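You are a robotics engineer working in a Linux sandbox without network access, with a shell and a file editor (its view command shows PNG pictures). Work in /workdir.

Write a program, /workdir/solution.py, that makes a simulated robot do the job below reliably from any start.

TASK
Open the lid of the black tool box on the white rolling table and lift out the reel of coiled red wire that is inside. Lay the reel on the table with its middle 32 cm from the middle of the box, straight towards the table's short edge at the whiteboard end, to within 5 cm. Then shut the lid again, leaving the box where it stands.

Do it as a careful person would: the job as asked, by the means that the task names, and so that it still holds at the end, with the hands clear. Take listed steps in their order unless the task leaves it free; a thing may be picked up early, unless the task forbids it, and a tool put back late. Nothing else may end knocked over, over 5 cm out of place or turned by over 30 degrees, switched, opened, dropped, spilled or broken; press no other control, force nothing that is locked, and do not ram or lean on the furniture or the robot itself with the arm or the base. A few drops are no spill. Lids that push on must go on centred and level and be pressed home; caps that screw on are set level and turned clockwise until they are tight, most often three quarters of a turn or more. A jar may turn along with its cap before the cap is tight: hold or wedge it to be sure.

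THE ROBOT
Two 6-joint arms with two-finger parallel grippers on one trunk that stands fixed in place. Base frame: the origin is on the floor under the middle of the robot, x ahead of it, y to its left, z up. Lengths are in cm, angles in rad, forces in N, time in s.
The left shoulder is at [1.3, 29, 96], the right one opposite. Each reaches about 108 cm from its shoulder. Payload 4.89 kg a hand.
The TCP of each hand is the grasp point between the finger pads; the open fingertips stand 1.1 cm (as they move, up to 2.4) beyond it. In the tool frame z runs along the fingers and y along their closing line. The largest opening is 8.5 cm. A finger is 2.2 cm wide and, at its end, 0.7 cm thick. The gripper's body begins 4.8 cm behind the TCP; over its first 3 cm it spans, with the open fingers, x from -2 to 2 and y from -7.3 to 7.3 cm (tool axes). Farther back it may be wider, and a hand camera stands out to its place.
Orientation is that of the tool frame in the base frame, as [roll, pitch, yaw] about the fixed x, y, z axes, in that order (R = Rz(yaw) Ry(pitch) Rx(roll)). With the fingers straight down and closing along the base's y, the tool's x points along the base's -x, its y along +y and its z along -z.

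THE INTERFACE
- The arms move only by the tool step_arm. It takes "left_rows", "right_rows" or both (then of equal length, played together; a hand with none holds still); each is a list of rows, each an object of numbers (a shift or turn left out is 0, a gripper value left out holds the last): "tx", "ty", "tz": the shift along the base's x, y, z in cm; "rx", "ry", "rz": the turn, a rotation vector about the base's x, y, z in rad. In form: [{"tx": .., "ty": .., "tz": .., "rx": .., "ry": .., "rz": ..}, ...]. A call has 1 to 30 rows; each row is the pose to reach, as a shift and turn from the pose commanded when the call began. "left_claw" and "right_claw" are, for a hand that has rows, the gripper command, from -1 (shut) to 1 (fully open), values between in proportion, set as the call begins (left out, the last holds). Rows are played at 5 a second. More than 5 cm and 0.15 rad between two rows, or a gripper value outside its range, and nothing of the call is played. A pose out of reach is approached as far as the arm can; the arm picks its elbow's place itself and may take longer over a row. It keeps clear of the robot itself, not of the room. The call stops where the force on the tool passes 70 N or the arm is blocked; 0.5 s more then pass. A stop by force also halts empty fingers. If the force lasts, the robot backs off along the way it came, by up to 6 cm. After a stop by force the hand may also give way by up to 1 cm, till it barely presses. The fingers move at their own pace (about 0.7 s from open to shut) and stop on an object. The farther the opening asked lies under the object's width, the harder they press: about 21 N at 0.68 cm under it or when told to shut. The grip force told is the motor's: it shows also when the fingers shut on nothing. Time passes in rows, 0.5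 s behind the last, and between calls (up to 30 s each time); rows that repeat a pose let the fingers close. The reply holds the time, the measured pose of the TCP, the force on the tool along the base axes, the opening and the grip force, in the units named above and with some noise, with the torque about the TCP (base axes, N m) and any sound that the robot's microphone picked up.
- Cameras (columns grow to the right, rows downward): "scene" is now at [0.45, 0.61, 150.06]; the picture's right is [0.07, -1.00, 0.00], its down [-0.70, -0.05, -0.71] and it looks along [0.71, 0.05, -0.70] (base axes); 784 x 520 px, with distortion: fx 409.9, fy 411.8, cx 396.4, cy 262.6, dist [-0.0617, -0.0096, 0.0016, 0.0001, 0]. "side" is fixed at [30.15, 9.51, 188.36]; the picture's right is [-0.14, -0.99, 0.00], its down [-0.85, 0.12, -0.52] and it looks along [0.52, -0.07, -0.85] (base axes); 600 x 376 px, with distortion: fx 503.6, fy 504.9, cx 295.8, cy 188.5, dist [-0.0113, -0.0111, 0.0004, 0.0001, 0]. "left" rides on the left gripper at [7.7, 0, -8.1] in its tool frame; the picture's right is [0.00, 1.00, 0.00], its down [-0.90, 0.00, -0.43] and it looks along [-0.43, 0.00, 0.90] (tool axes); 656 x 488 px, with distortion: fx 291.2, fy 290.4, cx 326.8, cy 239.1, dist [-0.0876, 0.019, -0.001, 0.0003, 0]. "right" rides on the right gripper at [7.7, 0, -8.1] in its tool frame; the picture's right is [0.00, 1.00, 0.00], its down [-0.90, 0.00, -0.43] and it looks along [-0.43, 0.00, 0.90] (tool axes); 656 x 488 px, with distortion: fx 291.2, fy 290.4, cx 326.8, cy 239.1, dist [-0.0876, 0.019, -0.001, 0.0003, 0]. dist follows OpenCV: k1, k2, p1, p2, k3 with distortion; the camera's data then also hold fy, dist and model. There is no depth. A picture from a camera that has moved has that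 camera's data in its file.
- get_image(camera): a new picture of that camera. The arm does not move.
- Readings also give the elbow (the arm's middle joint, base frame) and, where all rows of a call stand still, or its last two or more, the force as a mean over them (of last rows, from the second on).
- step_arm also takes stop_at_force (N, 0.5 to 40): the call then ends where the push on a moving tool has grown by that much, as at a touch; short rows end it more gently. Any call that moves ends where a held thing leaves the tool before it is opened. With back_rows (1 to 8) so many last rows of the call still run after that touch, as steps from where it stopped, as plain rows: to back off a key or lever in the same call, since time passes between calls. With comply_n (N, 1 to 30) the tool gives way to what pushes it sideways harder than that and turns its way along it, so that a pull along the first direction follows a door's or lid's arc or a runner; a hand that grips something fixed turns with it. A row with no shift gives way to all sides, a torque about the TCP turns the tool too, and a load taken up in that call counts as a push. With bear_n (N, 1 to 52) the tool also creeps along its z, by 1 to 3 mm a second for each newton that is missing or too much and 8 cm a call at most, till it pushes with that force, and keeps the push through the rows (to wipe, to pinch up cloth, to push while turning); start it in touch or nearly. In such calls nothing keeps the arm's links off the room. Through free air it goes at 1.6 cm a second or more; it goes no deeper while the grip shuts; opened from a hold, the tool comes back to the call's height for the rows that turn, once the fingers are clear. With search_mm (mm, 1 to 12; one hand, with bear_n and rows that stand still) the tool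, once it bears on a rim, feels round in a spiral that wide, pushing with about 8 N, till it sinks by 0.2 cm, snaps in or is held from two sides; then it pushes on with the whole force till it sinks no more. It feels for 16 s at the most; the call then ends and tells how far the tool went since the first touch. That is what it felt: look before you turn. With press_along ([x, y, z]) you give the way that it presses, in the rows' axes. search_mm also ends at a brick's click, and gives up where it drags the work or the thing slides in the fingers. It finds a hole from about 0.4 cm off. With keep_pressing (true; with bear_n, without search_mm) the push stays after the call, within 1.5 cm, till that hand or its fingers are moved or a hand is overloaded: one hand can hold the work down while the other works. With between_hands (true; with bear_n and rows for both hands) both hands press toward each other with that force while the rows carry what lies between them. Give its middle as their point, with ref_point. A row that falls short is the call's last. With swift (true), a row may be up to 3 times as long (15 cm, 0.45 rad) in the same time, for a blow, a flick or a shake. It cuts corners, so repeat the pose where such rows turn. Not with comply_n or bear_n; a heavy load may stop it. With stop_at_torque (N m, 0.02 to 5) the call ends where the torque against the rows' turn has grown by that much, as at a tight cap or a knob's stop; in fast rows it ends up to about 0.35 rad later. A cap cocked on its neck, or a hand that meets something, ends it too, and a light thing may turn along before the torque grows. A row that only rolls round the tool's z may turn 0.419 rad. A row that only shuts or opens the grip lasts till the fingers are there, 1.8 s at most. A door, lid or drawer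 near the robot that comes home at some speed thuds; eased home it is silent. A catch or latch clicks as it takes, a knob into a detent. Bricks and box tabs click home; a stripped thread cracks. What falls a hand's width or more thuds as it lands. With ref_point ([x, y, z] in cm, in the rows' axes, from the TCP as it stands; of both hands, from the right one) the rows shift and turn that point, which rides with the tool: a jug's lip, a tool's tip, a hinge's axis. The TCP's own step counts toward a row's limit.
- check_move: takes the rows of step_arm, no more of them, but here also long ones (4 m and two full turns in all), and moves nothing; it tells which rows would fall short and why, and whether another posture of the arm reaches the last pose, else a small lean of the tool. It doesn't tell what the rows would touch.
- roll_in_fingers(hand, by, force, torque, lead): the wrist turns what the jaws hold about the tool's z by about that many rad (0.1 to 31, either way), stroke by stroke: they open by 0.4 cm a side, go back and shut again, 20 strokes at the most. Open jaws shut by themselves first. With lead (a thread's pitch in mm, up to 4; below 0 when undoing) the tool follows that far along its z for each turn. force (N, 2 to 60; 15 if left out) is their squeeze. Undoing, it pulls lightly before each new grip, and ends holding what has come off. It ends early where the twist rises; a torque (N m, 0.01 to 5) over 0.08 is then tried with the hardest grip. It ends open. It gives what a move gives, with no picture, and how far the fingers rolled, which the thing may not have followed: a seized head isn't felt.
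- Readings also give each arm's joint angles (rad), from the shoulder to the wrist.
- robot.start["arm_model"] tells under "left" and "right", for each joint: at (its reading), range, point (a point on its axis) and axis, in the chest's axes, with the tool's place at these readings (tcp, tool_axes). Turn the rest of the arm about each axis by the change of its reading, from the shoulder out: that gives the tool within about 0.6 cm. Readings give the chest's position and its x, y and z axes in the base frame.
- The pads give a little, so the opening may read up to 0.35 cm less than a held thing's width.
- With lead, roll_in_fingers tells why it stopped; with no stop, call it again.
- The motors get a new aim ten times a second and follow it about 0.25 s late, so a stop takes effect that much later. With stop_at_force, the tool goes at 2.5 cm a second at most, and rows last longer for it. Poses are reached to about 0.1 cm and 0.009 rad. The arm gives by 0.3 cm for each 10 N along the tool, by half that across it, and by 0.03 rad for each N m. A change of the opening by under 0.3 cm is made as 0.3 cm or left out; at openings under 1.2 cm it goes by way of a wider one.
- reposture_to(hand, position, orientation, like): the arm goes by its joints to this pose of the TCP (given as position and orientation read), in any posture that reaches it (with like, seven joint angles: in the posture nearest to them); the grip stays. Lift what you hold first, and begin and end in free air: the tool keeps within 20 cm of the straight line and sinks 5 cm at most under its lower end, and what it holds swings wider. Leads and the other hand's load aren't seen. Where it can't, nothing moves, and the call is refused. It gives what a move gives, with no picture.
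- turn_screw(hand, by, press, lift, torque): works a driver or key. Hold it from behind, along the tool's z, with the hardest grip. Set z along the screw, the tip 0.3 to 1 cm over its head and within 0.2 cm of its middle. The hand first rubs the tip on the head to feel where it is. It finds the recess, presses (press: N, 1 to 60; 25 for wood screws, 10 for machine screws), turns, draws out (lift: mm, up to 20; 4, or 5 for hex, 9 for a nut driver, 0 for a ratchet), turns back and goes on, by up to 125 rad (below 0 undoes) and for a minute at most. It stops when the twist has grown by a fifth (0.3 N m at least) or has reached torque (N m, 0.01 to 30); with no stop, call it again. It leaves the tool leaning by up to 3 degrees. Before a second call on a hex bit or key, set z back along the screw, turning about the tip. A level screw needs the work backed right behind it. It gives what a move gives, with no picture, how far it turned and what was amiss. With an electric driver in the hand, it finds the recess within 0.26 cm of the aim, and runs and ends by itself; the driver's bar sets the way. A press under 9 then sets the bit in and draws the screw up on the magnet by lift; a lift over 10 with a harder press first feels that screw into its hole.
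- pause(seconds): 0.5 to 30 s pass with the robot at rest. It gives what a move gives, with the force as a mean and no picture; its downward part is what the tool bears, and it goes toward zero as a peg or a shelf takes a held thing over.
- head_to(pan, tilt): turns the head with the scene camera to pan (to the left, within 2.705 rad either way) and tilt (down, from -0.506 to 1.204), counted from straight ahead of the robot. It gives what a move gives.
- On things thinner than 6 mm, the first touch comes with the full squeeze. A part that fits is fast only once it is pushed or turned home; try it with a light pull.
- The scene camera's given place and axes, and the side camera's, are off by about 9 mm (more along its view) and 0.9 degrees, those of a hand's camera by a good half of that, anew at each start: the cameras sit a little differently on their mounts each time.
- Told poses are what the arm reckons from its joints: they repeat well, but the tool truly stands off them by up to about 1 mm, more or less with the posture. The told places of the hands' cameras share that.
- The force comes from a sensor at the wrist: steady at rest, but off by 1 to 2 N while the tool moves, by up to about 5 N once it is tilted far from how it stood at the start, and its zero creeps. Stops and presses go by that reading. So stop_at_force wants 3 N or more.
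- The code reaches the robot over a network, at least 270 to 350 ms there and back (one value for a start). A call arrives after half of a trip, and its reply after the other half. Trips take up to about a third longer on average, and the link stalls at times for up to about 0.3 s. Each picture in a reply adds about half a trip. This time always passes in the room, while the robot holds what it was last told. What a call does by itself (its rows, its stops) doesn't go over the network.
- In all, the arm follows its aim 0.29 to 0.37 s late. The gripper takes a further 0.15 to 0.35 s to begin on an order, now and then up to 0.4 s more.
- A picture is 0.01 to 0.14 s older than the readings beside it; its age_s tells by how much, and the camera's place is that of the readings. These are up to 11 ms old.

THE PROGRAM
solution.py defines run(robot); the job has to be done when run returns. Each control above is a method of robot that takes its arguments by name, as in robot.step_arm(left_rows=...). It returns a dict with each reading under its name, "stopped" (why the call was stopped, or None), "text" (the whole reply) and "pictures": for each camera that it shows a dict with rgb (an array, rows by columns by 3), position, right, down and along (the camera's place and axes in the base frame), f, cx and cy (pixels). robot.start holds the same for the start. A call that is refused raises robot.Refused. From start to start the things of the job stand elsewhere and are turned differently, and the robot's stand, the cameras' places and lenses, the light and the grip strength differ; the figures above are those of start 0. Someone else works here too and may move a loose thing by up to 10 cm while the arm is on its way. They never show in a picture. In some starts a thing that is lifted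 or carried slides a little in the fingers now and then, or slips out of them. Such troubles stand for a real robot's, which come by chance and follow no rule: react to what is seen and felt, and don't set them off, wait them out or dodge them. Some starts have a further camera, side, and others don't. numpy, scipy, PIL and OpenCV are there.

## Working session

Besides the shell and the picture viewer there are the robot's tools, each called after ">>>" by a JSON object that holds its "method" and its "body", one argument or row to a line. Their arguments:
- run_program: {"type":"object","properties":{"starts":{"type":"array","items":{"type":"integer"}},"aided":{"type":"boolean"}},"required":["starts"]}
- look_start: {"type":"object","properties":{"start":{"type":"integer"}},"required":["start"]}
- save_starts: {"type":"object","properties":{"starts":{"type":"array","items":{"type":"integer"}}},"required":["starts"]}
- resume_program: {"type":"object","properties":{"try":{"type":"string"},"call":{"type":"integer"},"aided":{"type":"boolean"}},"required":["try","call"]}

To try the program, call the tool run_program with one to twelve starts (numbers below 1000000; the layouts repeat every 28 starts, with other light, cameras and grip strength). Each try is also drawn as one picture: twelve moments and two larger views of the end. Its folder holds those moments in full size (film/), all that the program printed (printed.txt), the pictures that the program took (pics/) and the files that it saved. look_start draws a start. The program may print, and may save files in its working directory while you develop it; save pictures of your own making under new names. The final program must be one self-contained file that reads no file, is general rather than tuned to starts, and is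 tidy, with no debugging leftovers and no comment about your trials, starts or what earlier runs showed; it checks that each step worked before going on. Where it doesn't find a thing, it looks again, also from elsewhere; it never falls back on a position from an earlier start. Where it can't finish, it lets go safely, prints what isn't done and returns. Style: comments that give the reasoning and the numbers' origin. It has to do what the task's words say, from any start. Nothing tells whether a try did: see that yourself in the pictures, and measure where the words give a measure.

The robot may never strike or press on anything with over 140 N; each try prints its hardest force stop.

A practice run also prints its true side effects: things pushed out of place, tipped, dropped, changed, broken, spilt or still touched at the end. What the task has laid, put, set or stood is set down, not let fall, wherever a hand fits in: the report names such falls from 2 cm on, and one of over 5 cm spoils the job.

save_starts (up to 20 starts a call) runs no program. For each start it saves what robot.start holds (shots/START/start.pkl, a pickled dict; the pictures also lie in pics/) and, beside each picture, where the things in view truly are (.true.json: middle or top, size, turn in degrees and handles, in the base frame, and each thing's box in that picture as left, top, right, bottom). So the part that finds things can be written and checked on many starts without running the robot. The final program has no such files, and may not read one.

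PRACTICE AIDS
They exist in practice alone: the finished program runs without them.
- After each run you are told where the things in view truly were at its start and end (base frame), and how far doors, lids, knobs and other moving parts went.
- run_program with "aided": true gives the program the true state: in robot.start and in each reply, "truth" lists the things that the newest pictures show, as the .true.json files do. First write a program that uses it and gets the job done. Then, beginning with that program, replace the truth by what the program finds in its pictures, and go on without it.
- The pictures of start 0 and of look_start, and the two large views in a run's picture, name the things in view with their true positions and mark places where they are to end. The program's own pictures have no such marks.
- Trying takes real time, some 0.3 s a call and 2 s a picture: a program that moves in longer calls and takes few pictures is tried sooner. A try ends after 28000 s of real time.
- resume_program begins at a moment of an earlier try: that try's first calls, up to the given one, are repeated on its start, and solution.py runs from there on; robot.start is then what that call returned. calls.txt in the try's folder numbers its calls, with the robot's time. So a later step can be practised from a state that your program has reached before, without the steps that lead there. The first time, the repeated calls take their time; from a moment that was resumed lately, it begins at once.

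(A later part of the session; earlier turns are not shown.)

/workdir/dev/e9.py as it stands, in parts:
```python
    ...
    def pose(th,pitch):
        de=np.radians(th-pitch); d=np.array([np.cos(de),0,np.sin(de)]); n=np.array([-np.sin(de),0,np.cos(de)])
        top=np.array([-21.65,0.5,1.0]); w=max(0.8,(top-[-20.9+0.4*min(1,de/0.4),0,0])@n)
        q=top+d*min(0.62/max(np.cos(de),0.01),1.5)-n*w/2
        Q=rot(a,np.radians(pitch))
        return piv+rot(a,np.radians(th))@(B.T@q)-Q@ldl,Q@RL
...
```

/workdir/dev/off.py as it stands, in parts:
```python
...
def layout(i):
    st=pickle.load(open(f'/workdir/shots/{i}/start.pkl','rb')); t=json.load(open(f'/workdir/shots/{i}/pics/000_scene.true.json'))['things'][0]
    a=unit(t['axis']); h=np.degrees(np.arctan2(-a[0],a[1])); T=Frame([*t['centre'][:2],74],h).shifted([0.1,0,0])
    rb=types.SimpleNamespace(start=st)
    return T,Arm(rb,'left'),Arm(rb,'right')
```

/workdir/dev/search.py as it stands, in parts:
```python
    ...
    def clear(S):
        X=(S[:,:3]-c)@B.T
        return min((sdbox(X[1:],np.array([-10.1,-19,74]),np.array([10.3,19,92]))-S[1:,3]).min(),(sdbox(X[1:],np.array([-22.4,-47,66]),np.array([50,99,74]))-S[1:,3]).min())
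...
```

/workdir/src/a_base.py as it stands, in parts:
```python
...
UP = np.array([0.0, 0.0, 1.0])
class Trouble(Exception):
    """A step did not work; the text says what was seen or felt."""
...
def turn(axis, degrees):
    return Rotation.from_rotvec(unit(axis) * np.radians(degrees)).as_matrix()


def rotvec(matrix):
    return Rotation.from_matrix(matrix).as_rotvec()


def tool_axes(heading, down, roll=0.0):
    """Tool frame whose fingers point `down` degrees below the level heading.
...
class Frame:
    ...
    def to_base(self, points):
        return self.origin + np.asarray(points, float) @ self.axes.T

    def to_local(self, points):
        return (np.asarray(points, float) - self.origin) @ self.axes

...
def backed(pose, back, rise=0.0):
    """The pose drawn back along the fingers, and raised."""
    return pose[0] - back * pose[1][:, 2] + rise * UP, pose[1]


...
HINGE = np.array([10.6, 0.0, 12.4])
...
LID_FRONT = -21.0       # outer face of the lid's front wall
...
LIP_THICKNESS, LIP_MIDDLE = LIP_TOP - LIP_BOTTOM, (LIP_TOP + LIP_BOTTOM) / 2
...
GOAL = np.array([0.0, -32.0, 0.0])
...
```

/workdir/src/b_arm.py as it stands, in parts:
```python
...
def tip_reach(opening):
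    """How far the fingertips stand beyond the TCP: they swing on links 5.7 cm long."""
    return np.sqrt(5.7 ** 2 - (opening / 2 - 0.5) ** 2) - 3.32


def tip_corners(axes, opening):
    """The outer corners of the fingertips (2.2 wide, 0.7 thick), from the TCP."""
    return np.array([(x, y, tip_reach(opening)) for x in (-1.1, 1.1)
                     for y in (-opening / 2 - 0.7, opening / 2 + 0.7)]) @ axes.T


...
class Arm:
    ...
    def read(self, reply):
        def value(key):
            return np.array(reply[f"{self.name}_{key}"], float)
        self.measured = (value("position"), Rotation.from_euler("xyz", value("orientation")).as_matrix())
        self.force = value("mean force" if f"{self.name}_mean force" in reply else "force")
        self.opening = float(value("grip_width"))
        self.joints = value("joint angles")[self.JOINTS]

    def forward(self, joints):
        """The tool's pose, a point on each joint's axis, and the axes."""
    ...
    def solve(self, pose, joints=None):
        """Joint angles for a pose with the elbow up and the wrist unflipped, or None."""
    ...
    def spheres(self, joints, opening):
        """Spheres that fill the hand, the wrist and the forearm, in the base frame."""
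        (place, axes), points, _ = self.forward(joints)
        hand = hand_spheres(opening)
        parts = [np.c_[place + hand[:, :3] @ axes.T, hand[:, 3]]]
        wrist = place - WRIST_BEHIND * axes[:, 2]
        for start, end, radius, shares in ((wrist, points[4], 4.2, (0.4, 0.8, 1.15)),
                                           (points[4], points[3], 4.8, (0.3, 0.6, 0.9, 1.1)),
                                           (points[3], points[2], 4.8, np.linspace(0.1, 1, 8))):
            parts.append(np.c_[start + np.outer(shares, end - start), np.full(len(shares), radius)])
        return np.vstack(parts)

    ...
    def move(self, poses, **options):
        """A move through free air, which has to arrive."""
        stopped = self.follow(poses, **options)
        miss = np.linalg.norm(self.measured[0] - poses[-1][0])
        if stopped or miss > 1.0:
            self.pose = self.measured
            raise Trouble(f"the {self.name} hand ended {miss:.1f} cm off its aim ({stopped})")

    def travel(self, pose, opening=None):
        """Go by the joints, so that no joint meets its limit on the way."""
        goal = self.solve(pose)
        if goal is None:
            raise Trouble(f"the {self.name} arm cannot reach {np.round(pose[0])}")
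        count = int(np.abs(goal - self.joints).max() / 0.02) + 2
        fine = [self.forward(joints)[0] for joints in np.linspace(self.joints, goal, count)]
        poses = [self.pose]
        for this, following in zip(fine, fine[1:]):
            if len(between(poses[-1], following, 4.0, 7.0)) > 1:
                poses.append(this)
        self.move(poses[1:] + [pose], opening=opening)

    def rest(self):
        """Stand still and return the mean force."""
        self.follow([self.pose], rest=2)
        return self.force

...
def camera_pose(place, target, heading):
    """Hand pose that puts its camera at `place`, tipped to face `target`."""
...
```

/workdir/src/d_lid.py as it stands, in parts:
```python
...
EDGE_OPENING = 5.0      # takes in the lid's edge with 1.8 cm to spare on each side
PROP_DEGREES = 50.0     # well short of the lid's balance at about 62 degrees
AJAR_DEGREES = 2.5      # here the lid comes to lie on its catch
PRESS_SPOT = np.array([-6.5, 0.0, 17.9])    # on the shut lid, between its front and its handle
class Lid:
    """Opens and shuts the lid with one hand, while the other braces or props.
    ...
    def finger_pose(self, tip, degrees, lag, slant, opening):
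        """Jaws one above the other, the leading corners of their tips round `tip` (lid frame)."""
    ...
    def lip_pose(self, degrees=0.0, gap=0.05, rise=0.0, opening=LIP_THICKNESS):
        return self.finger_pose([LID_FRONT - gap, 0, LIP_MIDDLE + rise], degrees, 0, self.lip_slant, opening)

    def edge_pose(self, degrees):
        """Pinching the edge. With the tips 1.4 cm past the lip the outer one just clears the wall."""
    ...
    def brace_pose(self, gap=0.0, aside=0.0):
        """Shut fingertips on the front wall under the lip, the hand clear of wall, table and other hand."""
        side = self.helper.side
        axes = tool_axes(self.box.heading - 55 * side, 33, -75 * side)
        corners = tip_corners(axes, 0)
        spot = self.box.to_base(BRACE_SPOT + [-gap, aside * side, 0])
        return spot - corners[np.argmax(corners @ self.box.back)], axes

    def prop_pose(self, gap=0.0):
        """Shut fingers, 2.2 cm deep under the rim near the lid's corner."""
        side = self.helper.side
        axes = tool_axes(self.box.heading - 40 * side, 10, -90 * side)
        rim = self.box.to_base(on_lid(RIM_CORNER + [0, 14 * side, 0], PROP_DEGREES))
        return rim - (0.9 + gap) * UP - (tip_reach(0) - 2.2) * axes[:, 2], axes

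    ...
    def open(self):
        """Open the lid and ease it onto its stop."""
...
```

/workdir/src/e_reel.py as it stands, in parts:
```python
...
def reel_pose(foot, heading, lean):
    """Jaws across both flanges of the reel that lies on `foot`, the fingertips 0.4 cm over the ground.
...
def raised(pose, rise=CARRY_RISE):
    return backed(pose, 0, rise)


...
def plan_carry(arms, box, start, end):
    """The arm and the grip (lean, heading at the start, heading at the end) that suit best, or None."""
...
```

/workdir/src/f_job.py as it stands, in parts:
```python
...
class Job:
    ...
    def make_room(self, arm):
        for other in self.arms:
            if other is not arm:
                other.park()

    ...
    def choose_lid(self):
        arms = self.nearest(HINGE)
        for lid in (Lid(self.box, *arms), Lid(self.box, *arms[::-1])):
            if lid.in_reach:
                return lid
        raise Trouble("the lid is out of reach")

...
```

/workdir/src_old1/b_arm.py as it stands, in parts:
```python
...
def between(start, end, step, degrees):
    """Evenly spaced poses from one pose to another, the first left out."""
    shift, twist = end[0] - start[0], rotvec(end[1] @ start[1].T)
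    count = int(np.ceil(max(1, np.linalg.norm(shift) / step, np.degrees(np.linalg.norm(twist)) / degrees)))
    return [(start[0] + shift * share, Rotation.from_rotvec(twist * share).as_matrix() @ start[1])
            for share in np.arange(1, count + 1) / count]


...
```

```bash
cd /workdir && cat dev/off.py dev/t_lidpath.py dev/t_clear2.py; ls dev runs; cat runs/017_start8/printed.txt 2>/dev/null | head -60; nproc
```

```text
import sys,pickle,json,time,glob,types
src=''.join(open(f).read() for f in sorted(glob.glob('/workdir/src/[a-f]*.py')))
exec(src)
np.set_printoptions(precision=2,suppress=True,linewidth=170)
def DBG(*a): pass
def layout(i):
    st=pickle.load(open(f'/workdir/shots/{i}/start.pkl','rb')); t=json.load(open(f'/workdir/shots/{i}/pics/000_scene.true.json'))['things'][0]
    a=unit(t['axis']); h=np.degrees(np.arctan2(-a[0],a[1])); T=Frame([*t['centre'][:2],74],h).shifted([0.1,0,0])
    rb=types.SimpleNamespace(start=st)
    return T,Arm(rb,'left'),Arm(rb,'right')
exec(open('/workdir/dev/t_clear2.py').read().split('for i,slants')[0])
def lidd(l,deg):
    p=(l-HINGE)@turn([0,1,0],deg)
    return slab(p,[-21,-20,0],[0,20,5.5])
def bodyd(l):
    return np.maximum(boxd(l),l[:,2]-12.3)
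def rep(arm,poses,op,deg=None,other=None,skip=4):
    m=dict(q=9,box=99,tab=99,clut=99,lid=99,other=99)
    for k,p in enumerate(poses):
        q=arm.solve(p)
        if q is None: m['q']=0; continue
        S=arm.spheres(q,op); l=box.to_local(S[:,:3])[skip:]; r=S[skip:,3]
        m['q']=min(m['q'],q[2],q[4]); m['box']=min(m['box'],(bodyd(l)-r).min()); m['tab']=min(m['tab'],(slab(l,[-22.4,-47,-4],[50,99,0])-r).min())
        m['clut']=min(m['clut'],(slab(l,[-22,21,0],[50,99,6])-r).min())
        if deg is not None: m['lid']=min(m['lid'],(lidd(l,deg[k] if hasattr(deg,'__len__') else deg)-r).min())
        if other is not None: m['other']=min(m['other'],pair(S,other))
    return ' '.join(f'{k} {v:.1f}' if k!='q' else f'q {v:.2f}' for k,v in m.items() if v<8)
def dense(ps): return [ps[0]]+[p for a,b in zip(ps,ps[1:]) for p in between(a,b,3,8)]
for i in map(int,sys.argv[1:]):
    box,L,R=layout(abs(i)); L,R=(L,R) if i>=0 else (R,L); lid=Lid(box,L,R)
    print(i,box.origin[:2],lid.in_reach,lid.last_pitch,lid.edge_slant)
    sp=lambda a,p,o:a.spheres(a.solve(p),o)
    ready=lid.lip_pose(gap=4.0, opening=FEEL_OPENING)
    print('  approach',rep(L,dense([backed(ready,2,12),ready,lid.lip_pose()]),3.6,0))
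    path=[backed(lid.brace_pose(gap=4.0, aside=8.0), 12, 12), backed(lid.brace_pose(gap=2.0, aside=4.0), 6, 2),lid.brace_pose(1,4),lid.brace_pose(1),lid.brace_pose()]
    print('  brace',rep(R,dense(path),0,0,sp(L,lid.lip_pose(),.8)))
    d=np.arange(0,51,5); print('  swing',rep(L,[lid.lip_pose(x) for x in d],.8,d,sp(R,path[0],0)))
    u=lid.prop_pose(1.5); print('  prop',rep(R,dense([path[0],backed(u,10),u,lid.prop_pose()]),0,50,sp(L,lid.lip_pose(50),.8)))
    e=lid.edge_pose(50); print('  change',rep(L,dense([backed(lid.lip_pose(50),6),backed(e,7),e]),5,50,sp(R,lid.prop_pose(),0)))
    d=np.arange(40,106,5); print('  edge',rep(L,[lid.edge_pose(x) for x in d]+[backed(lid.edge_pose(105),10)],1.4,list(d)+[105]))
    d=np.arange(0,41,4); print('  loose',rep(L,[lid.loose_pose(x) for x in d],2.4,d))
exec(open('/workdir/dev/t_clear.py').read().split('for i in (0,8')[0])
def boxd(l):
    sh=np.clip(0.05*(12.3-l[:,2]),0,0.62)
    d=np.c_[np.abs(l[:,0])-(10.4-sh-1.6),np.abs(l[:,1])-(20-sh-1.6)]
    h=np.linalg.norm(np.maximum(d,0),axis=1)+np.minimum(d.max(1),0)-1.6
    e=np.c_[h,l[:,2]-17.9]
    return np.linalg.norm(np.maximum(e,0),axis=1)+np.minimum(e.max(1),0)
for i,slants in ((8,(-15,-10,-5,0)),(19,(-20,-10))):
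    box,L,R=layout(i)
    cand=[]
    for yaw,down,roll in itertools.product(range(30,70,5),(20,25,30,35,40,45),range(-165,180,15)):
        r=R.solve(bp(box,-1,yaw,down,roll))
        if r is None: continue
        B=R.spheres(r,0); l=box.to_local(B[:,:3])
        db=boxd(l[4:])-B[4:,3]; dt=slab(l[4:],[-22.4,-47,-4],[50,99,0])-B[4:,3]
        cand.append((yaw,down,roll,B,db,dt,r))
    for slant in slants:
        q=L.solve(fp(box,1,[-21,0,.6],0,0,3.6,slant)); A=L.spheres(q,.8)
        print(i,slant)
        res=[(min(pair(A,B)-0.7,db.min(),dt.min()),yaw,down,roll,pair(A,B),db.min(),db.argmin()+4,dt.min(),dt.argmin()+4,r[2]) for yaw,down,roll,B,db,dt,r in cand]
        res.sort(reverse=True)
        for x in res[:6]: print('   ',np.array(x))
dev:
cam.py
dbg.py
e1.py
e10.py
e2.py
e3.py
e4.py
e5.py
e6.py
e7.py
e8.py
e9.py
kin.py
lib.py
m0.png
m12.png
m18.png
m24.png
m6.png
mk.sh
mont.py
off.py
r1.py
r2.py
r3.py
search.py
t_clear.py
t_clear2.py
t_coarse.py
t_lidpath.py
t_plan.py
t_reach.py
v.png

runs:
003_start2
004_start20
005_start20
006_start18
006_start22
006_start23
006_start26
006_start48
007_start20
008_start20
009_start13
009_start16
009_start19
009_start22
009_start23
009_start26
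009_start48
009_start9
010_start13
010_start16
010_start19
010_start26
011_start20
012_start13
012_start26
013_start18
014_start18
015_start19
016_start10
016_start19
016_start8
017_start10
017_start19
017_start2
017_start8
018_start8
019_start8
   >> left_mean force: [0.04, -0.63, 0.01] ['left_mean force', 'right_mean force', "right joints allow a turn about the tool's z of"]
locate 0.9572848444399626 0.3945261764526367
survey [4.59 1.53 0.  ] -0.9588460788524245 False
lip w 3.67 F [-1.13  0.28  0.2 ] angle -0.0 hinge-est [-0.09  0.13 -0.01] dyaw 0.2
   >> the right forearm leant on something, up to 7 N ['the right forearm leant on something, up to 7 N']
popped w 0.79 F [5.46 0.67 1.76] angle 1.9 hinge-est [ 0.05  0.14 -0.01] dyaw 0.2
propped w 0.79 F [ 1.08 -0.65 -0.92] angle 49.5 hinge-est [ 0.19  0.14 -0.01] dyaw 0.2 [-0.02 -0.04 -0.58]
changed w 1.32 F [ 0.48 -0.03 -0.18] angle 49.5 hinge-est [ 0.19  0.14 -0.01] dyaw 0.2
open w 5.04 F [1.01 0.56 1.35] angle 105.0 hinge-est [ 0.19  0.14 -0.01] dyaw 0.2
locate 0.4380468792385525 0.7462810675303141
survey [ 0.33 -0.42  0.  ] 0.8639701459683522 True
reel [ 0.55 -7.95  0.98  1.61  0.33  0.12]
plan left 0 60.0 60.0
reel [ 0.4  -7.65  0.96  1.74  0.32  0.2 ]
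gripped 5.56
carried 5.56
landed True [0.04 0.01 0.02] 5.56
reel [ -0.2  -32.25   0.66   1.91   0.22   0.46]
locate 0.4435310363769531 0.7493639787038168
survey [ 0.35 -0.38  0.  ] 0.9048697375381849 True
regrip w 1.27 F [2.27 0.66 2.53] angle 104.8 hinge-est [ 0.19  0.14 -0.01] dyaw 0.2
propped w 1.32 F [-0.31 -2.65 -0.95] angle 49.7 hinge-est [ 0.12  0.06 -0.01] dyaw -0.2 [-0.    0.04 -0.5 ]
before w 3.67 F [ 0.14 -0.27 -0.21] angle 49.6 hinge-est [ 0.12  0.06 -0.01] dyaw -0.2
felt w 3.67 F [-0.28  0.15  0.59] angle 49.6 hinge-est [-0.35  0.06 -0.01] dyaw -0.2
changed w 1.0 F [-1.27 -0.25  1.35] angle 50.8 hinge-est [-0.35  0.06 -0.01] dyaw -0.2
ajar w 0.96 F [-2.42  3.1  -0.68] angle 2.3 hinge-est [-0.21  0.07 -0.01] dyaw -0.2
away w 3.6 F [-0.77  0.23 -1.16] angle 2.3 hinge-est [-0.21  0.07 -0.01] dyaw -0.2
first w 0.0 F [ 1.14 -0.96  1.94] angle 2.1 hinge-est [-0.21  0.07 -0.01] dyaw -0.2 0.7669721733686572
   >> heard: click ['heard', 'stopped in row 13 (left hand)']
pressed w 0.0 F [ 0.23 -1.6   4.14] angle -0.0 hinge-est [-0.21  0.07 -0.01] dyaw -0.2 0.09697217336865549
then w 0.0 F [ 0.79 -0.75  0.74] angle -0.0 hinge-est [-0.21  0.07 -0.01] dyaw -0.2 0.11697217336865151
locate 0.9175016784667969 0.6770622730255127
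survey [ 0.01 -0.01  0.  ] -0.2960581067513459 False
reel [ -0.65 -31.8    0.88   1.54   0.29   0.24]
2
```

View /workdir/start0/pics/000_scene.png

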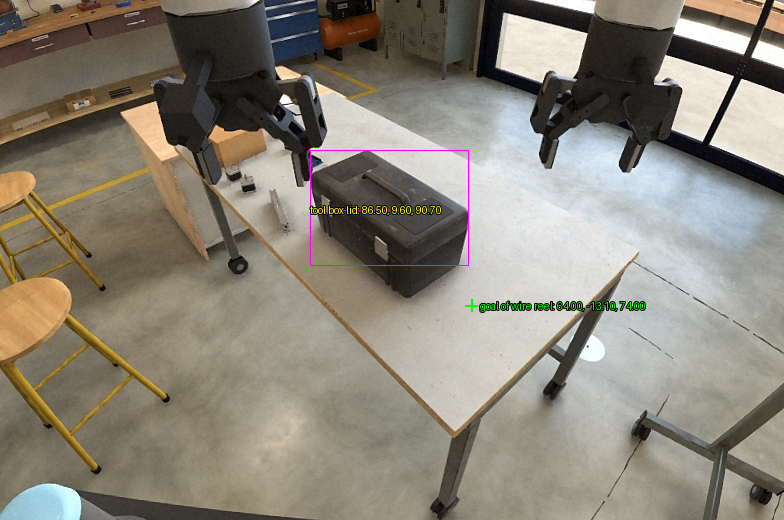

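```bash
cd /workdir && cat dev/t_clear.py; cat > dev/t_brace.py <<'E'
exec(open('/workdir/dev/off.py').read())
def slab(l,lo,hi):
    d=np.maximum(np.array(lo)-l,l-np.array(hi)); return np.linalg.norm(np.maximum(d,0),axis=1)+np.minimum(d.max(1),0)
def pair(A,B): return (np.linalg.norm(A[:,None,:3]-B[None,:,:3],axis=2)-A[:,None,3]-B[None,:,3]).min()
def boxd(l):
    sh=np.clip(0.05*(12.3-l[:,2]),0,0.62)
    d=np.c_[np.abs(l[:,0])-(10.4-sh-1.6),np.abs(l[:,1])-(20-sh-1.6)]
    h=np.linalg.norm(np.maximum(d,0),axis=1)+np.minimum(d.max(1),0)-1.6
    e=np.c_[h,l[:,2]-17.9]
    return np.linalg.norm(np.maximum(e,0),axis=1)+np.minimum(e.max(1),0)
if __name__=='__main__':
  for i in (0,3,4,5,8,19,10):
    box,L,R=layout(i)
    if i==10: L,R=R,L
    lid=Lid(box,L,R); q=R.solve(lid.brace_pose()); B=R.spheres(q,0); l=box.to_local(B[:,:3]); d=boxd(l)-B[:,3]
    print(i,box.origin,box.heading,q); k=np.argsort(d)[:8]; print(np.c_[k,d[k],l[k],B[k,3]])
E
python3 dev/t_brace.py; ls runs/017_start8/pics runs/017_start8/film
```

```text
exec(open('/workdir/dev/off.py').read())
def fp(box,side,tip,deg,lag,op,slant):
    ax=tool_axes(box.heading+slant,0,90*side)
    lead=np.max(tip_corners(ax,op)@box.back); mid=(tip_reach(op)*ax[:,2])@box.left
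    tp=turn(box.left,deg-lag)
    return box.to_base(HINGE+turn([0,1,0],deg)@np.array(tip,float))-tp@(lead*box.back+mid*box.left),tp@ax
def bp(box,side,yaw,down,roll):
    axes = tool_axes(box.heading - yaw * side, down, roll * side)
    c = tip_corners(axes, 0)
    return box.to_base(BRACE_SPOT) - c[np.argmax(c @ box.back)], axes
def slab(p,lo,hi):
    d=np.maximum(np.array(lo)-p,p-np.array(hi)); return np.linalg.norm(np.maximum(d,0),axis=-1)+np.minimum(d.max(axis=-1),0)
def pair(a,b): return (np.linalg.norm(a[:,None,:3]-b[None,:,:3],axis=2)-a[:,None,3]-b[None,:,3]).min()
for i in (0,8,19,15):
    box,L,R=layout(i)
    for slant in (-20,-15,-10,-5,0):
        q=L.solve(fp(box,1,[-21,0,.6],0,0,3.6,slant)); A=L.spheres(q,3.6)
        s=f'{i} slant {slant} q5 {q[4]:.2f}'
        for yaw in (45,50,55):
            r=R.solve(bp(box,-1,yaw,30,60))
            if r is None: s+=' | none'; continue
            B=R.spheres(r,0); l=box.to_local(B[:,:3])
            s+=f' | {yaw}: hands {pair(A,B):.1f} box {(slab(l[4:],[-10,-20,0],[10,20,18])-B[4:,3]).min():.1f} table {(slab(l[4:],[-22.4,-47,-4],[50,99,0])-B[4:,3]).min():.1f} q {r[2]:.1f} {r[4]:.1f}'
        print(s)
0 [86.57  9.53 74.  ] -45.0 [0.65 1.23 1.11 3.28 1.96 1.58]
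[[  0.     0.34 -11.3   -0.45   3.55   1.  ]
 [  1.     0.43 -11.36  -0.85   2.99   1.  ]
 [ 14.     1.04 -13.25 -10.46  10.5    1.9 ]
 [  2.     1.05 -12.17  -1.68   4.53   1.1 ]
 [  3.     1.14 -12.23  -2.09   3.97   1.1 ]
 [ 28.     1.54 -10.57 -25.94   9.08   4.8 ]
 [  4.     1.66 -13.07  -2.46   6.61   1.3 ]
 [  6.     2.04 -13.78  -2.65   9.05   1.5 ]]
3 [80.77  8.33 74.  ] -45.0 [0.68 1.14 1.32 3.39 1.99 1.6 ]
[[  0.     0.34 -11.3   -0.45   3.55   1.  ]
 [  1.     0.43 -11.36  -0.85   2.99   1.  ]
 [ 14.     1.04 -13.25 -10.46  10.5    1.9 ]
 [  2.     1.05 -12.17  -1.68   4.53   1.1 ]
 [ 28.     1.06 -10.3  -25.51   9.14   4.8 ]
 [  3.     1.14 -12.23  -2.09   3.97   1.1 ]
 [  4.     1.66 -13.07  -2.46   6.61   1.3 ]
 [ 27.     1.77 -12.83 -25.26   9.14   4.8 ]]
4 [81.27  7.83 74.  ] -45.0 [0.67 1.14 1.32 3.4  1.98 1.6 ]
[[  0.     0.34 -11.3   -0.45   3.55   1.  ]
 [  1.     0.43 -11.36  -0.85   2.99   1.  ]
 [ 14.     1.04 -13.25 -10.46  10.5    1.9 ]
 [  2.     1.05 -12.17  -1.68   4.53   1.1 ]
 [  3.     1.14 -12.23  -2.09   3.97   1.1 ]
 [ 28.     1.19 -10.38 -25.63   9.12   4.8 ]
 [  4.     1.66 -13.07  -2.46   6.61   1.3 ]
 [ 27.     1.89 -12.91 -25.35   9.12   4.8 ]]
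5 [86.67  9.53 74.  ] -45.0 [0.65 1.23 1.11 3.28 1.96 1.58]
[[  0.     0.34 -11.3   -0.45   3.55   1.  ]
 [  1.     0.43 -11.36  -0.85   2.99   1.  ]
 [ 14.     1.04 -13.25 -10.46  10.5    1.9 ]
 [  2.     1.05 -12.17  -1.68   4.53   1.1 ]
 [  3.     1.14 -12.23  -2.09   3.97   1.1 ]
 [ 28.     1.53 -10.59 -25.93   9.08   4.8 ]
 [  4.     1.66 -13.07  -2.46   6.61   1.3 ]
 [  6.     2.04 -13.78  -2.65   9.05   1.5 ]]
8 [85.27 10.93 74.  ] -45.0 [0.67 1.23 1.11 3.27 1.98 1.6 ]
[[  0.     0.34 -11.3   -0.45   3.55   1.  ]
 [  1.     0.43 -11.36  -0.85   2.99   1.  ]
 [ 14.     1.04 -13.25 -10.46  10.5    1.9 ]
 [  2.     1.05 -12.17  -1.68   4.53   1.1 ]
 [  3.     1.14 -12.23  -2.09   3.97   1.1 ]
 [ 28.     1.21 -10.38 -25.65   9.12   4.8 ]
 [  4.     1.66 -13.07  -2.46   6.61   1.3 ]
 [ 27.     1.9  -12.91 -25.37   9.12   4.8 ]]
19 [85.  15.8 74. ] -0.0 [0.42 1.11 1.42 3.45 1.13 1.  ]
[[  0.     0.35 -11.31  -0.45   3.56   1.  ]
 [  1.     0.44 -11.37  -0.86   2.99   1.  ]
 [ 14.     1.05 -13.26 -10.47  10.51   1.9 ]
 [  2.     1.06 -12.17  -1.69   4.54   1.1 ]
 [  3.     1.15 -12.24  -2.09   3.97   1.1 ]
 [  4.     1.67 -13.08  -2.46   6.62   1.3 ]
 [  6.     2.05 -13.79  -2.66   9.05   1.5 ]
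 [  5.     2.06 -13.35  -4.2    4.19   1.3 ]]
10 [ 85.  -10.4  74. ] -0.0 [0.35 1.06 1.53 3.49 1.07 0.94]
[[  1.     0.35 -11.31   0.45   3.56   1.  ]
 [  0.     0.44 -11.38   0.85   2.99   1.  ]
 [ 14.     1.05 -13.26  10.46  10.5    1.9 ]
 [  3.     1.07 -12.18   1.69   4.54   1.1 ]
 [  2.     1.16 -12.24   2.09   3.97   1.1 ]
 [  5.     1.67 -13.09   2.46   6.61   1.3 ]
 [  7.     2.05 -13.79   2.66   9.05   1.5 ]
 [  4.     2.06 -13.35   4.2    4.18   1.3 ]]
runs/017_start8/film:
00_0s.png
01_12s.png
02_34s.png
03_55s.png
04_73s.png
05_94s.png
06_118s.png
07_140s.png
08_172s.png
09_203s.png
10_241s.png
11_278s.png

runs/017_start8/pics:
000_left.json
000_left.png
000_right.json
000_right.png
000_scene.json
000_scene.png
000_side.json
000_side.png
005_scene.json
005_scene.png
009_left.json
009_left.png
024_side.json
024_side.png
049_side.json
049_side.png
057_side.json
057_side.png
066_side.json
066_side.png
074_side.json
074_side.png
078_left.json
078_left.png
082_left.json
082_left.png
096_left.json
096_left.png
100_left.json
100_left.png
107_side.json
107_side.png
115_side.json
115_side.png
119_side.json
119_side.png
124_side.json
124_side.png
128_side.json
128_side.png
133_side.json
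133_side.png
137_side.json
137_side.png
143_side.json
143_side.png
146_side.json
146_side.png
150_side.json
150_side.png
155_left.json
155_left.png
```

View /workdir/runs/017_start8/pics/009_left.png

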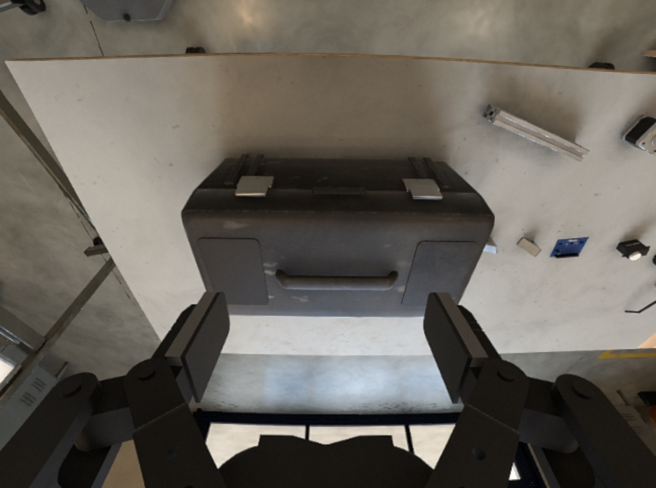

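View /workdir/runs/017_start8/film/03_55s.png

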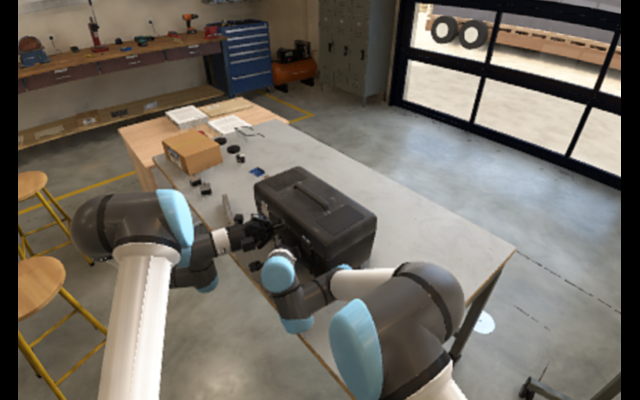

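```bash
cd /workdir && python3 - <<'E'
import re
p='src/b_arm.py'; s=open(p).read()
old="""                                           (points[4], points[3], 4.8, (0.3, 0.6, 0.9, 1.1)),
"""
new="""                                           (points[4], points[3], 4.8, (0.3, 0.6)),
                                           (points[4], points[3], 5.8, (0.9, 1.1)),
"""
assert old in s
open(p,'w').write(s.replace(old,new))
E
cat > dev/t_brace2.py <<'E'
__name__='x'
exec(open('/workdir/dev/t_brace.py').read())
def bp(box,side,yaw,down,roll,off,z):
    axes = tool_axes(box.heading - yaw * side, down, roll * side)
    c = tip_corners(axes, 0)
    return box.to_base([-9.8-(z-3.5)*.05,off*side,z]) - c[np.argmax(c @ box.back)], axes
for i in map(int,sys.argv[1:]):
    box,L,R=layout(abs(i)); L,R=(L,R) if i>=0 else (R,L)
    lid=Lid(box,L,R); print(i,lid.lip_slant)
    res=[]
    for off in (0,1.5):
      p=lid.lip_pose(); A=L.spheres(L.solve((p[0]+off*R.side*box.left,p[1])),.8)
      res=[]
      for yaw,down,roll,z in itertools.product(range(45,75,5),(24,27,30,33,36,40,45,50),(-105,-90,-75,-60,-45),(2.5,3.5)):
        r=R.solve(bp(box,R.side,yaw,down,roll,off,z))
        if r is None: continue
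        B=R.spheres(r,0); l=box.to_local(B[:,:3])
        db=boxd(l[4:])-B[4:,3]; dt=slab(l[4:],[-22.4,-47,-4],[50,99,0])-B[4:,3]
        arm=db[15:].min(); hand=db[:15].min()
        res.append((min(pair(A,B)-0.5,arm-1,hand,dt.min()-0.5),off,yaw,down,roll,z,pair(A,B),hand,db[:15].argmin()+4,arm,dt.min(),dt.argmin()+4))
      res.sort(reverse=True)
      for x in res[:8]: print('   ',np.array(x))
      print('  now',[np.array(x) for x in res if x[2:6]==(55,33,-75,3.5)])
E
python3 dev/t_brace2.py 3 19
```

```text
3 -15
    [  0.32   0.    60.    30.   -75.     3.5    2.16   0.32  14.     1.33   1.35   9.  ]
    [  0.18   0.    65.    27.   -45.     3.5    2.39   0.25  14.     1.99   0.68  27.  ]
    [  0.11   0.    60.    33.   -75.     3.5    1.73   0.11  14.     1.14   1.9    9.  ]
    [  0.11   0.    60.    33.   -75.     2.5    1.99   0.11  14.     1.2    0.9    9.  ]
    [   0.09    0.     65.     27.   -105.      3.5     1.69    0.22   14.      2.05    0.59   27.  ]
    [   0.08    0.     65.     30.   -105.      3.5     1.24    0.08   14.      1.84    1.84    9.  ]
    [   0.08    0.     65.     30.   -105.      2.5     1.67    0.08   14.      1.89    0.84    9.  ]
    [  0.08   0.    60.    30.   -90.     3.5    1.93   0.63  14.     1.08   1.42   9.  ]
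  now [array([ -0.94,   0.  ,  55.  ,  33.  , -75.  ,   3.5 ,   1.39,   1.04,  14.  ,   0.06,   1.9 ,   9.  ])]
    [  0.85   1.5   60.    30.   -45.     3.5    1.49   0.85  14.     2.31   2.27  27.  ]
    [  0.77   1.5   60.    30.   -45.     2.5    1.59   0.85  14.     2.37   1.27  27.  ]
    [  0.76   1.5   55.    30.   -75.     3.5    1.83   1.27  14.     1.76   1.35   9.  ]
    [  0.63   1.5   60.    30.   -90.     3.5    1.93   0.63  14.     2.61   1.42   9.  ]
    [  0.6    1.5   60.    33.   -45.     3.5    1.1    0.61  14.     2.1    3.31  12.  ]
    [  0.59   1.5   60.    33.   -45.     2.5    1.23   0.59  14.     2.15   2.31  12.  ]
    [  0.57   1.5   60.    27.   -60.     3.5    1.67   0.68  14.     2.3    1.07  27.  ]
    [  0.55   1.5   55.    33.   -75.     3.5    1.39   1.04  14.     1.55   1.9    9.  ]
  now [array([  0.55,   1.5 ,  55.  ,  33.  , -75.  ,   3.5 ,   1.39,   1.04,  14.  ,   1.55,   1.9 ,   9.  ])]
19 -20
    [  1.05   0.    55.    33.   -75.     3.5    1.64   1.05  14.     7.77   1.9    9.  ]
    [  1.     0.    55.    30.   -45.     2.5    1.52   1.51   5.     8.19   1.5   28.  ]
    [  0.93   0.    55.    30.   -90.     3.5    1.88   1.53   4.     8.22   1.43   9.  ]
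    [  0.91   0.    55.    36.   -90.     2.5    1.41   1.17  14.     7.43   1.52   9.  ]
    [  0.9    0.    55.    30.   -45.     3.5    1.4    1.51   5.     8.24   2.49  28.  ]
    [  0.87   0.    60.    30.   -45.     2.5    2.09   0.87  14.     6.76   1.6   12.  ]
    [  0.87   0.    60.    30.   -45.     3.5    1.93   0.87  14.     6.81   2.6   12.  ]
    [  0.86   0.    45.    30.   -75.     3.5    1.41   2.18   4.    10.79   1.36   9.  ]
  now [array([  1.05,   0.  ,  55.  ,  33.  , -75.  ,   3.5 ,   1.64,   1.05,  14.  ,   7.77,   1.9 ,   9.  ])]
    [  1.05   1.5   55.    33.   -75.     3.5    1.64   1.05  14.     7.77   1.9    9.  ]
    [  1.02   1.5   55.    30.   -45.     2.5    1.52   1.51   5.     8.19   1.59  28.  ]
    [  0.93   1.5   55.    30.   -90.     3.5    1.88   1.53   4.     8.22   1.43   9.  ]
    [  0.91   1.5   55.    36.   -90.     2.5    1.41   1.17  14.     7.43   1.52   9.  ]
    [  0.9    1.5   55.    30.   -45.     3.5    1.4    1.51   5.     8.24   2.58  28.  ]
    [  0.87   1.5   60.    30.   -45.     2.5    2.09   0.87  14.     6.76   1.6   12.  ]
    [  0.87   1.5   60.    30.   -45.     3.5    1.92   0.87  14.     6.81   2.6   12.  ]
    [  0.86   1.5   55.    27.   -60.     3.5    1.6    1.57  14.     8.51   1.36  28.  ]
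  now [array([  1.05,   1.5 ,  55.  ,  33.  , -75.  ,   3.5 ,   1.64,   1.05,  14.  ,   7.77,   1.9 ,   9.  ])]
```

```bash
cd /workdir && python3 - <<'E'
p='src/b_arm.py'; s=open(p).read()
a=s.index('    def travel(self'); b=s.index('    def rest(self')
s=s[:a]+'''    def travel(self, pose, opening=None):
        """Go straight, but turn as the joints would on their own way, so that none meets its limit."""
        goal = self.solve(pose)
        if goal is None:
            raise Trouble(f"the {self.name} arm cannot reach {np.round(pose[0])}")
        count = int(np.abs(goal - self.joints).max() / 0.02) + 2
        fine = [(place, self.forward(joints)[0][1]) for place, joints in
                zip(np.linspace(self.pose[0], pose[0], count), np.linspace(self.joints, goal, count))]
        poses = [self.pose]
        for this, following in zip(fine, fine[1:]):
            if len(between(poses[-1], following, 4.0, 7.0)) > 1:
                poses.append(this)
        self.move(poses[1:] + [pose], opening=opening)

'''+s[b:]
open(p,'w').write(s)
p='src/d_lid.py'; s=open(p).read()
s=s.replace('''PROP_DEGREES = 50.0 ''','''OFF_MIDDLE = 1.8        # where the 7 cm wide lip is pinched, so that the bracing wrist clears the box's corner
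PROP_DEGREES = 50.0 ''')
s=s.replace('''        return self.finger_pose([LID_FRONT - gap, 0, LIP_MIDDLE + rise], degrees, 0, self.lip_slant, opening)''',
'''        tip = [LID_FRONT - gap, OFF_MIDDLE * self.helper.side, LIP_MIDDLE + rise]
        return self.finger_pose(tip, degrees, 0, self.lip_slant, opening)''')
s=s.replace("axes = tool_axes(self.box.heading - 55 * side, 33, -75 * side)","axes = tool_axes(self.box.heading - 55 * side, 32, -75 * side)")
s=s.replace("BRACE_SPOT + [-gap, aside * side, 0]","BRACE_SPOT + [-gap, (OFF_MIDDLE + aside) * side, 0]")
open(p,'w').write(s)
E
cat > dev/t_paths.py <<'E'
__name__='x'
exec(open('/workdir/dev/t_brace.py').read())
def lidd(l,deg):
    p=(l-HINGE)@turn([0,1,0],deg)
    d=slab(p,[-21,-20,0],[0,20,5.5])
    return np.minimum(d,slab(p,[-12,-9,5],[-9,9,8.5]))
def bodyd(l): return np.maximum(boxd(l),l[:,2]-12.3)
S=dict(deg=0,label='')
LOG=[]
def fake_play(paths,**o):
    for arm,poses in paths.items():
        other=[a for a in ARMS if a is not arm][0]; O=other.spheres(other.joints,other.opening)
        op=o.get(arm.name+'_claw'); 
        if op is not None: arm.opening=(op+1)/2*8.5
        m=dict(q=9,lim=9,dq=0,box=99,tab=99,clut=99,lid=99,other=99,trunk=99)
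        for k,p in enumerate(poses):
            q=solve_any(arm,p,arm.joints)
            if q is None: m['q']=-1; continue
            m['dq']=max(m['dq'],np.abs(q-arm.joints).max()); arm.joints=q
            m['lim']=min(m['lim'],(q-arm.limits[:,0]).min(),(arm.limits[:,1]-q).min())
            B=arm.spheres(q,arm.opening); l=box.to_local(B[:,:3]); r=B[:,3]
            m['q']=min(m['q'],q[2],q[4]); m['box']=min(m['box'],(bodyd(l)-r).min()); m['tab']=min(m['tab'],(slab(l,[-22.4,-47,-4],[50,99,0])-r).min())
            m['clut']=min(m['clut'],(slab(l,[-22,21,0],[50,99,5])-r).min())
            m['lid']=min(m['lid'],(lidd(l,S['deg'])-r).min()); m['other']=min(m['other'],pair(B,O))
        arm.pose=arm.measured=poses[-1]
        LOG.append((S['label'],arm.name,len(poses),m))
def solve_any(self,pose,joints):
    for _ in range(60):
        (place, axes), points, spins = self.forward(joints)
        miss = np.r_[pose[0] - place, 30 * rotvec(pose[1] @ axes.T)]
        if np.linalg.norm(miss) < 0.03: return joints
        jacobian = np.vstack([np.cross(spins, place - points).T, 30 * spins.T])
        step = jacobian.T @ np.linalg.solve(jacobian @ jacobian.T + np.eye(6), miss)
        joints = joints + step * min(1, 0.2 / np.abs(step).max())
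play=fake_play
def jump(arm,pose,op): arm.pose=arm.measured=pose; arm.joints=arm.solve(pose); arm.opening=op
def step(label,f,deg=None):
    S['label']=label
    if deg is not None: S['deg']=deg
    f()
ALL={}
for i in map(int,sys.argv[1:]):
    box,L,R=layout(i); ARMS=[L,R]; LOG.clear()
    job=Job(L.robot); job.arms=ARMS; job.box=box
    lid=job.choose_lid(); H,P=lid.hand,lid.helper
    cam=lambda k=0,looks=BOX_LOOKS: camera_pose(box.to_base(looks[k][0]),box.to_base(looks[k][1]),box.heading)
    step('park',lambda:job.make_room(None),0)
    step('look',lambda:H.travel(cam(),8.5))
    step('face',lambda:H.travel(lid.lip_pose(gap=4.0, rise=14.0),3.6))
    step('face2',lambda:H.move([lid.lip_pose(gap=2.5,opening=3.6)]))
    jump(H,lid.lip_pose(),.8)
    path=[backed(lid.brace_pose(gap=4.0, aside=8.0), 12, 12), backed(lid.brace_pose(gap=2.0, aside=4.0), 6, 2),lid.brace_pose(1,4),lid.brace_pose(1)]
    step('brace',lambda:P.travel(path[0],0))
    step('brace2',lambda:P.move(path[1:])); jump(P,path[0],0)
    jump(H,lid.lip_pose(50),.8); u=lid.prop_pose(1.5)
    step('prop',lambda:P.travel(backed(u,10),0),50)
    step('prop2',lambda:P.move([u])); jump(P,lid.prop_pose(),0)
    jump(H,backed(lid.lip_pose(50),7),3.6)
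    step('change',lambda:H.move([backed(lid.edge_pose(50),7)],opening=5))
    jump(H,lid.edge_pose(50),1.3); jump(P,backed(u,10),0)
    step('unprop',P.park)
    jump(H,backed(lid.edge_pose(105),7),5)
    step('look open',lambda:H.travel(cam(),8.5),105)
    reel=box.to_base([0,-8,.4]); goal=box.to_base(GOAL)
    arm,lean,h0,h1=plan_carry(ARMS,box,reel,goal)
    step('room',lambda:job.make_room(arm))
    step('to reel',lambda:arm.travel(raised(reel_pose(reel,h0,lean)),8.5))
    step('pick',lambda:arm.move([reel_pose(reel,h0,lean)]))
    step('carry',lambda:arm.move([raised(reel_pose(reel,h0,lean)),raised(reel_pose(goal,h1,lean))],opening=5.6))
    step('place',lambda:arm.move([reel_pose(goal,h1,lean),raised(reel_pose(goal,h1,lean))],opening=8.5))
    step('room2',lambda:job.make_room(H))
    step('look open2',lambda:H.travel(cam(),8.5))
    step('to edge',lambda:H.travel(backed(lid.edge_pose(105),10),5))
    jump(H,lid.edge_pose(50),1.3)
    step('prop b',lambda:P.travel(backed(u,10),0),50)
    jump(H,lid.lip_pose(50),.8)
    step('unprop b',P.park)
    jump(H,lid.lip_pose(gap=4.0, rise=14.0),3.6)
    shut=box.to_base(PRESS_SPOT) + tip_reach(0) * UP, tool_axes(box.heading, 90)
    step('to press',lambda:H.travel(backed(shut,8),0),2)
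    jump(H,backed(shut,10),0)
    step('look shut',lambda:H.travel(cam(),8.5),0)
    step('end',H.park)
    print(i,box.origin[:2],round(box.heading),H.name,arm.name,lean,h0-box.heading,h1-box.heading,flush=True)
    for label,name,n,m in LOG:
        bad=m['q']<.22 or m['lim']<.05 or m['dq']>.5 or min(m[k] for k in ('box','tab','clut','lid','other'))<3
        if bad: print('    ',label,name,n,' '.join(f'{k} {v:.2f}' for k,v in m.items() if v<3))
E
python3 dev/t_paths.py 3 19 10 15
```

```text
3 [80.77  8.33] -45 left left 0 60.0 60.0
     brace2 right 8 q 1.38 lim 0.83 dq 0.15 box 1.34 tab 1.71 lid 2.37 other 1.70
     prop2 right 3 q 1.65 lim 0.63 dq 0.07 lid -0.25
     pick left 4 q 1.07 lim 1.00 dq 0.08 box -7.12 tab 1.60
     carry left 11 q 1.02 lim 0.98 dq 0.08 box -7.24
     place left 8 q 1.15 lim 1.06 dq 0.08 tab 1.20
19 [85.  15.8] 0 left right -16 240.0 240.0
     brace2 right 8 q 0.94 lim 0.84 dq 0.11 box 1.34 tab 1.71 lid 2.54 other 2.11
     prop2 right 3 q 1.08 lim 0.93 dq 0.12 lid -0.25
     pick right 4 q 0.63 lim 0.57 dq 0.08 box -7.49 tab 1.83
     carry right 11 q 0.56 lim 0.53 dq 0.13 box -6.99
     place right 8 q 1.11 lim 0.86 dq 0.08 tab 1.43
10 [ 85.  -10.4] 0 right right 0 60.0 60.0
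     brace2 left 8 q 0.86 lim 0.77 dq 0.11 box 1.34 tab 1.71 clut -0.13 lid 2.54 other 2.11
     prop2 left 3 q 0.98 lim 0.90 dq 0.11 lid -0.25
     pick right 4 q 0.92 lim 0.88 dq 0.08 box -7.12 tab 1.60
     carry right 11 q 0.86 lim 0.83 dq 0.08 box -7.24
     place right 8 q 1.05 lim 1.01 dq 0.08 tab 1.20
15 [90.  33.6] 0 left left 16 300.0 330.0
     brace2 right 8 q 0.77 lim 0.57 dq 0.17 box 1.34 tab 1.71 lid 2.54 other 2.11
     prop2 right 3 q 0.80 lim 0.74 dq 0.19 lid -0.24
     pick left 4 q 1.00 lim 0.94 dq 0.08 box -7.49 tab 1.83
     carry left 11 q 0.65 lim 0.62 dq 0.12 box -6.99
     place left 8 q 0.65 lim 0.62 dq 0.08 tab 1.43
```

```bash
cd /workdir && cat > dev/t_b3.py <<'E'
__name__='x'
exec(open('/workdir/dev/t_brace.py').read())
for i in (10,12,21,27):
    box,L,R=layout(i); lid=Lid(box,R,L)
    for p in (lid.brace_pose(),lid.brace_pose(1,4)):
        B=L.spheres(L.solve(p),0); l=box.to_local(B[:,:3]); k=np.arange(22,31)
        print(i); print(np.c_[k,l[k],B[k,3],l[k,2]-B[k,3]])
    break
E
python3 dev/t_b3.py; cat shots/10/pics/000_scene.true.json | head -40; ls runs/017_start10/film
```

```text
10
[[ 22.   -26.09  20.94  13.61   4.2    9.41]
 [ 23.   -28.43  21.71  10.46   4.2    6.26]
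 [ 24.   -30.48  22.38   7.7    4.2    3.5 ]
 [ 25.   -28.41  25.71   8.88   4.8    4.08]
 [ 26.   -27.22  29.33   8.88   4.8    4.08]
 [ 27.   -26.04  32.96   8.88   5.8    3.08]
 [ 28.   -25.24  35.37   8.88   5.8    3.08]
 [ 29.   -27.48  34.77  12.29   4.8    7.49]
 [ 30.   -29.86  35.55  16.67   4.8   11.87]]
10
[[ 22.   -27.21  24.82  13.65   4.2    9.45]
 [ 23.   -29.65  25.47  10.56   4.2    6.36]
 [ 24.   -31.8   26.04   7.85   4.2    3.65]
 [ 25.   -29.9   29.48   9.01   4.8    4.21]
 [ 26.   -28.93  33.16   9.01   4.8    4.21]
 [ 27.   -27.95  36.85   9.01   5.8    3.21]
 [ 28.   -27.3   39.3    9.01   5.8    3.21]
 [ 29.   -29.28  38.51  12.54   4.8    7.74]
 [ 30.   -31.41  39.08  17.07   4.8   12.27]]
{"time_s": 0.0, "things": [{"name": "tool box lid", "centre": [84.9, -10.4, 90.7], "handles": [[74.3, -10.4, 87.0]], "moves": "turns", "axis": [0.0, 1.0, 0.0], "pivot": [95.6, -10.4, 86.4], "now": -0.0, "shut_open": [0.0, 105.0], "box": [184, 310, 378, 424]}, {"name": "rolling table top", "top": [98.5, 15.6, 74.0], "size": [146.0, 72.0], "yaw": -90.0}]}00_0s.png
01_12s.png
02_34s.png
03_55s.png
04_73s.png
05_93s.png
06_117s.png
07_137s.png
08_169s.png
09_204s.png
10_245s.png
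11_273s.png
```

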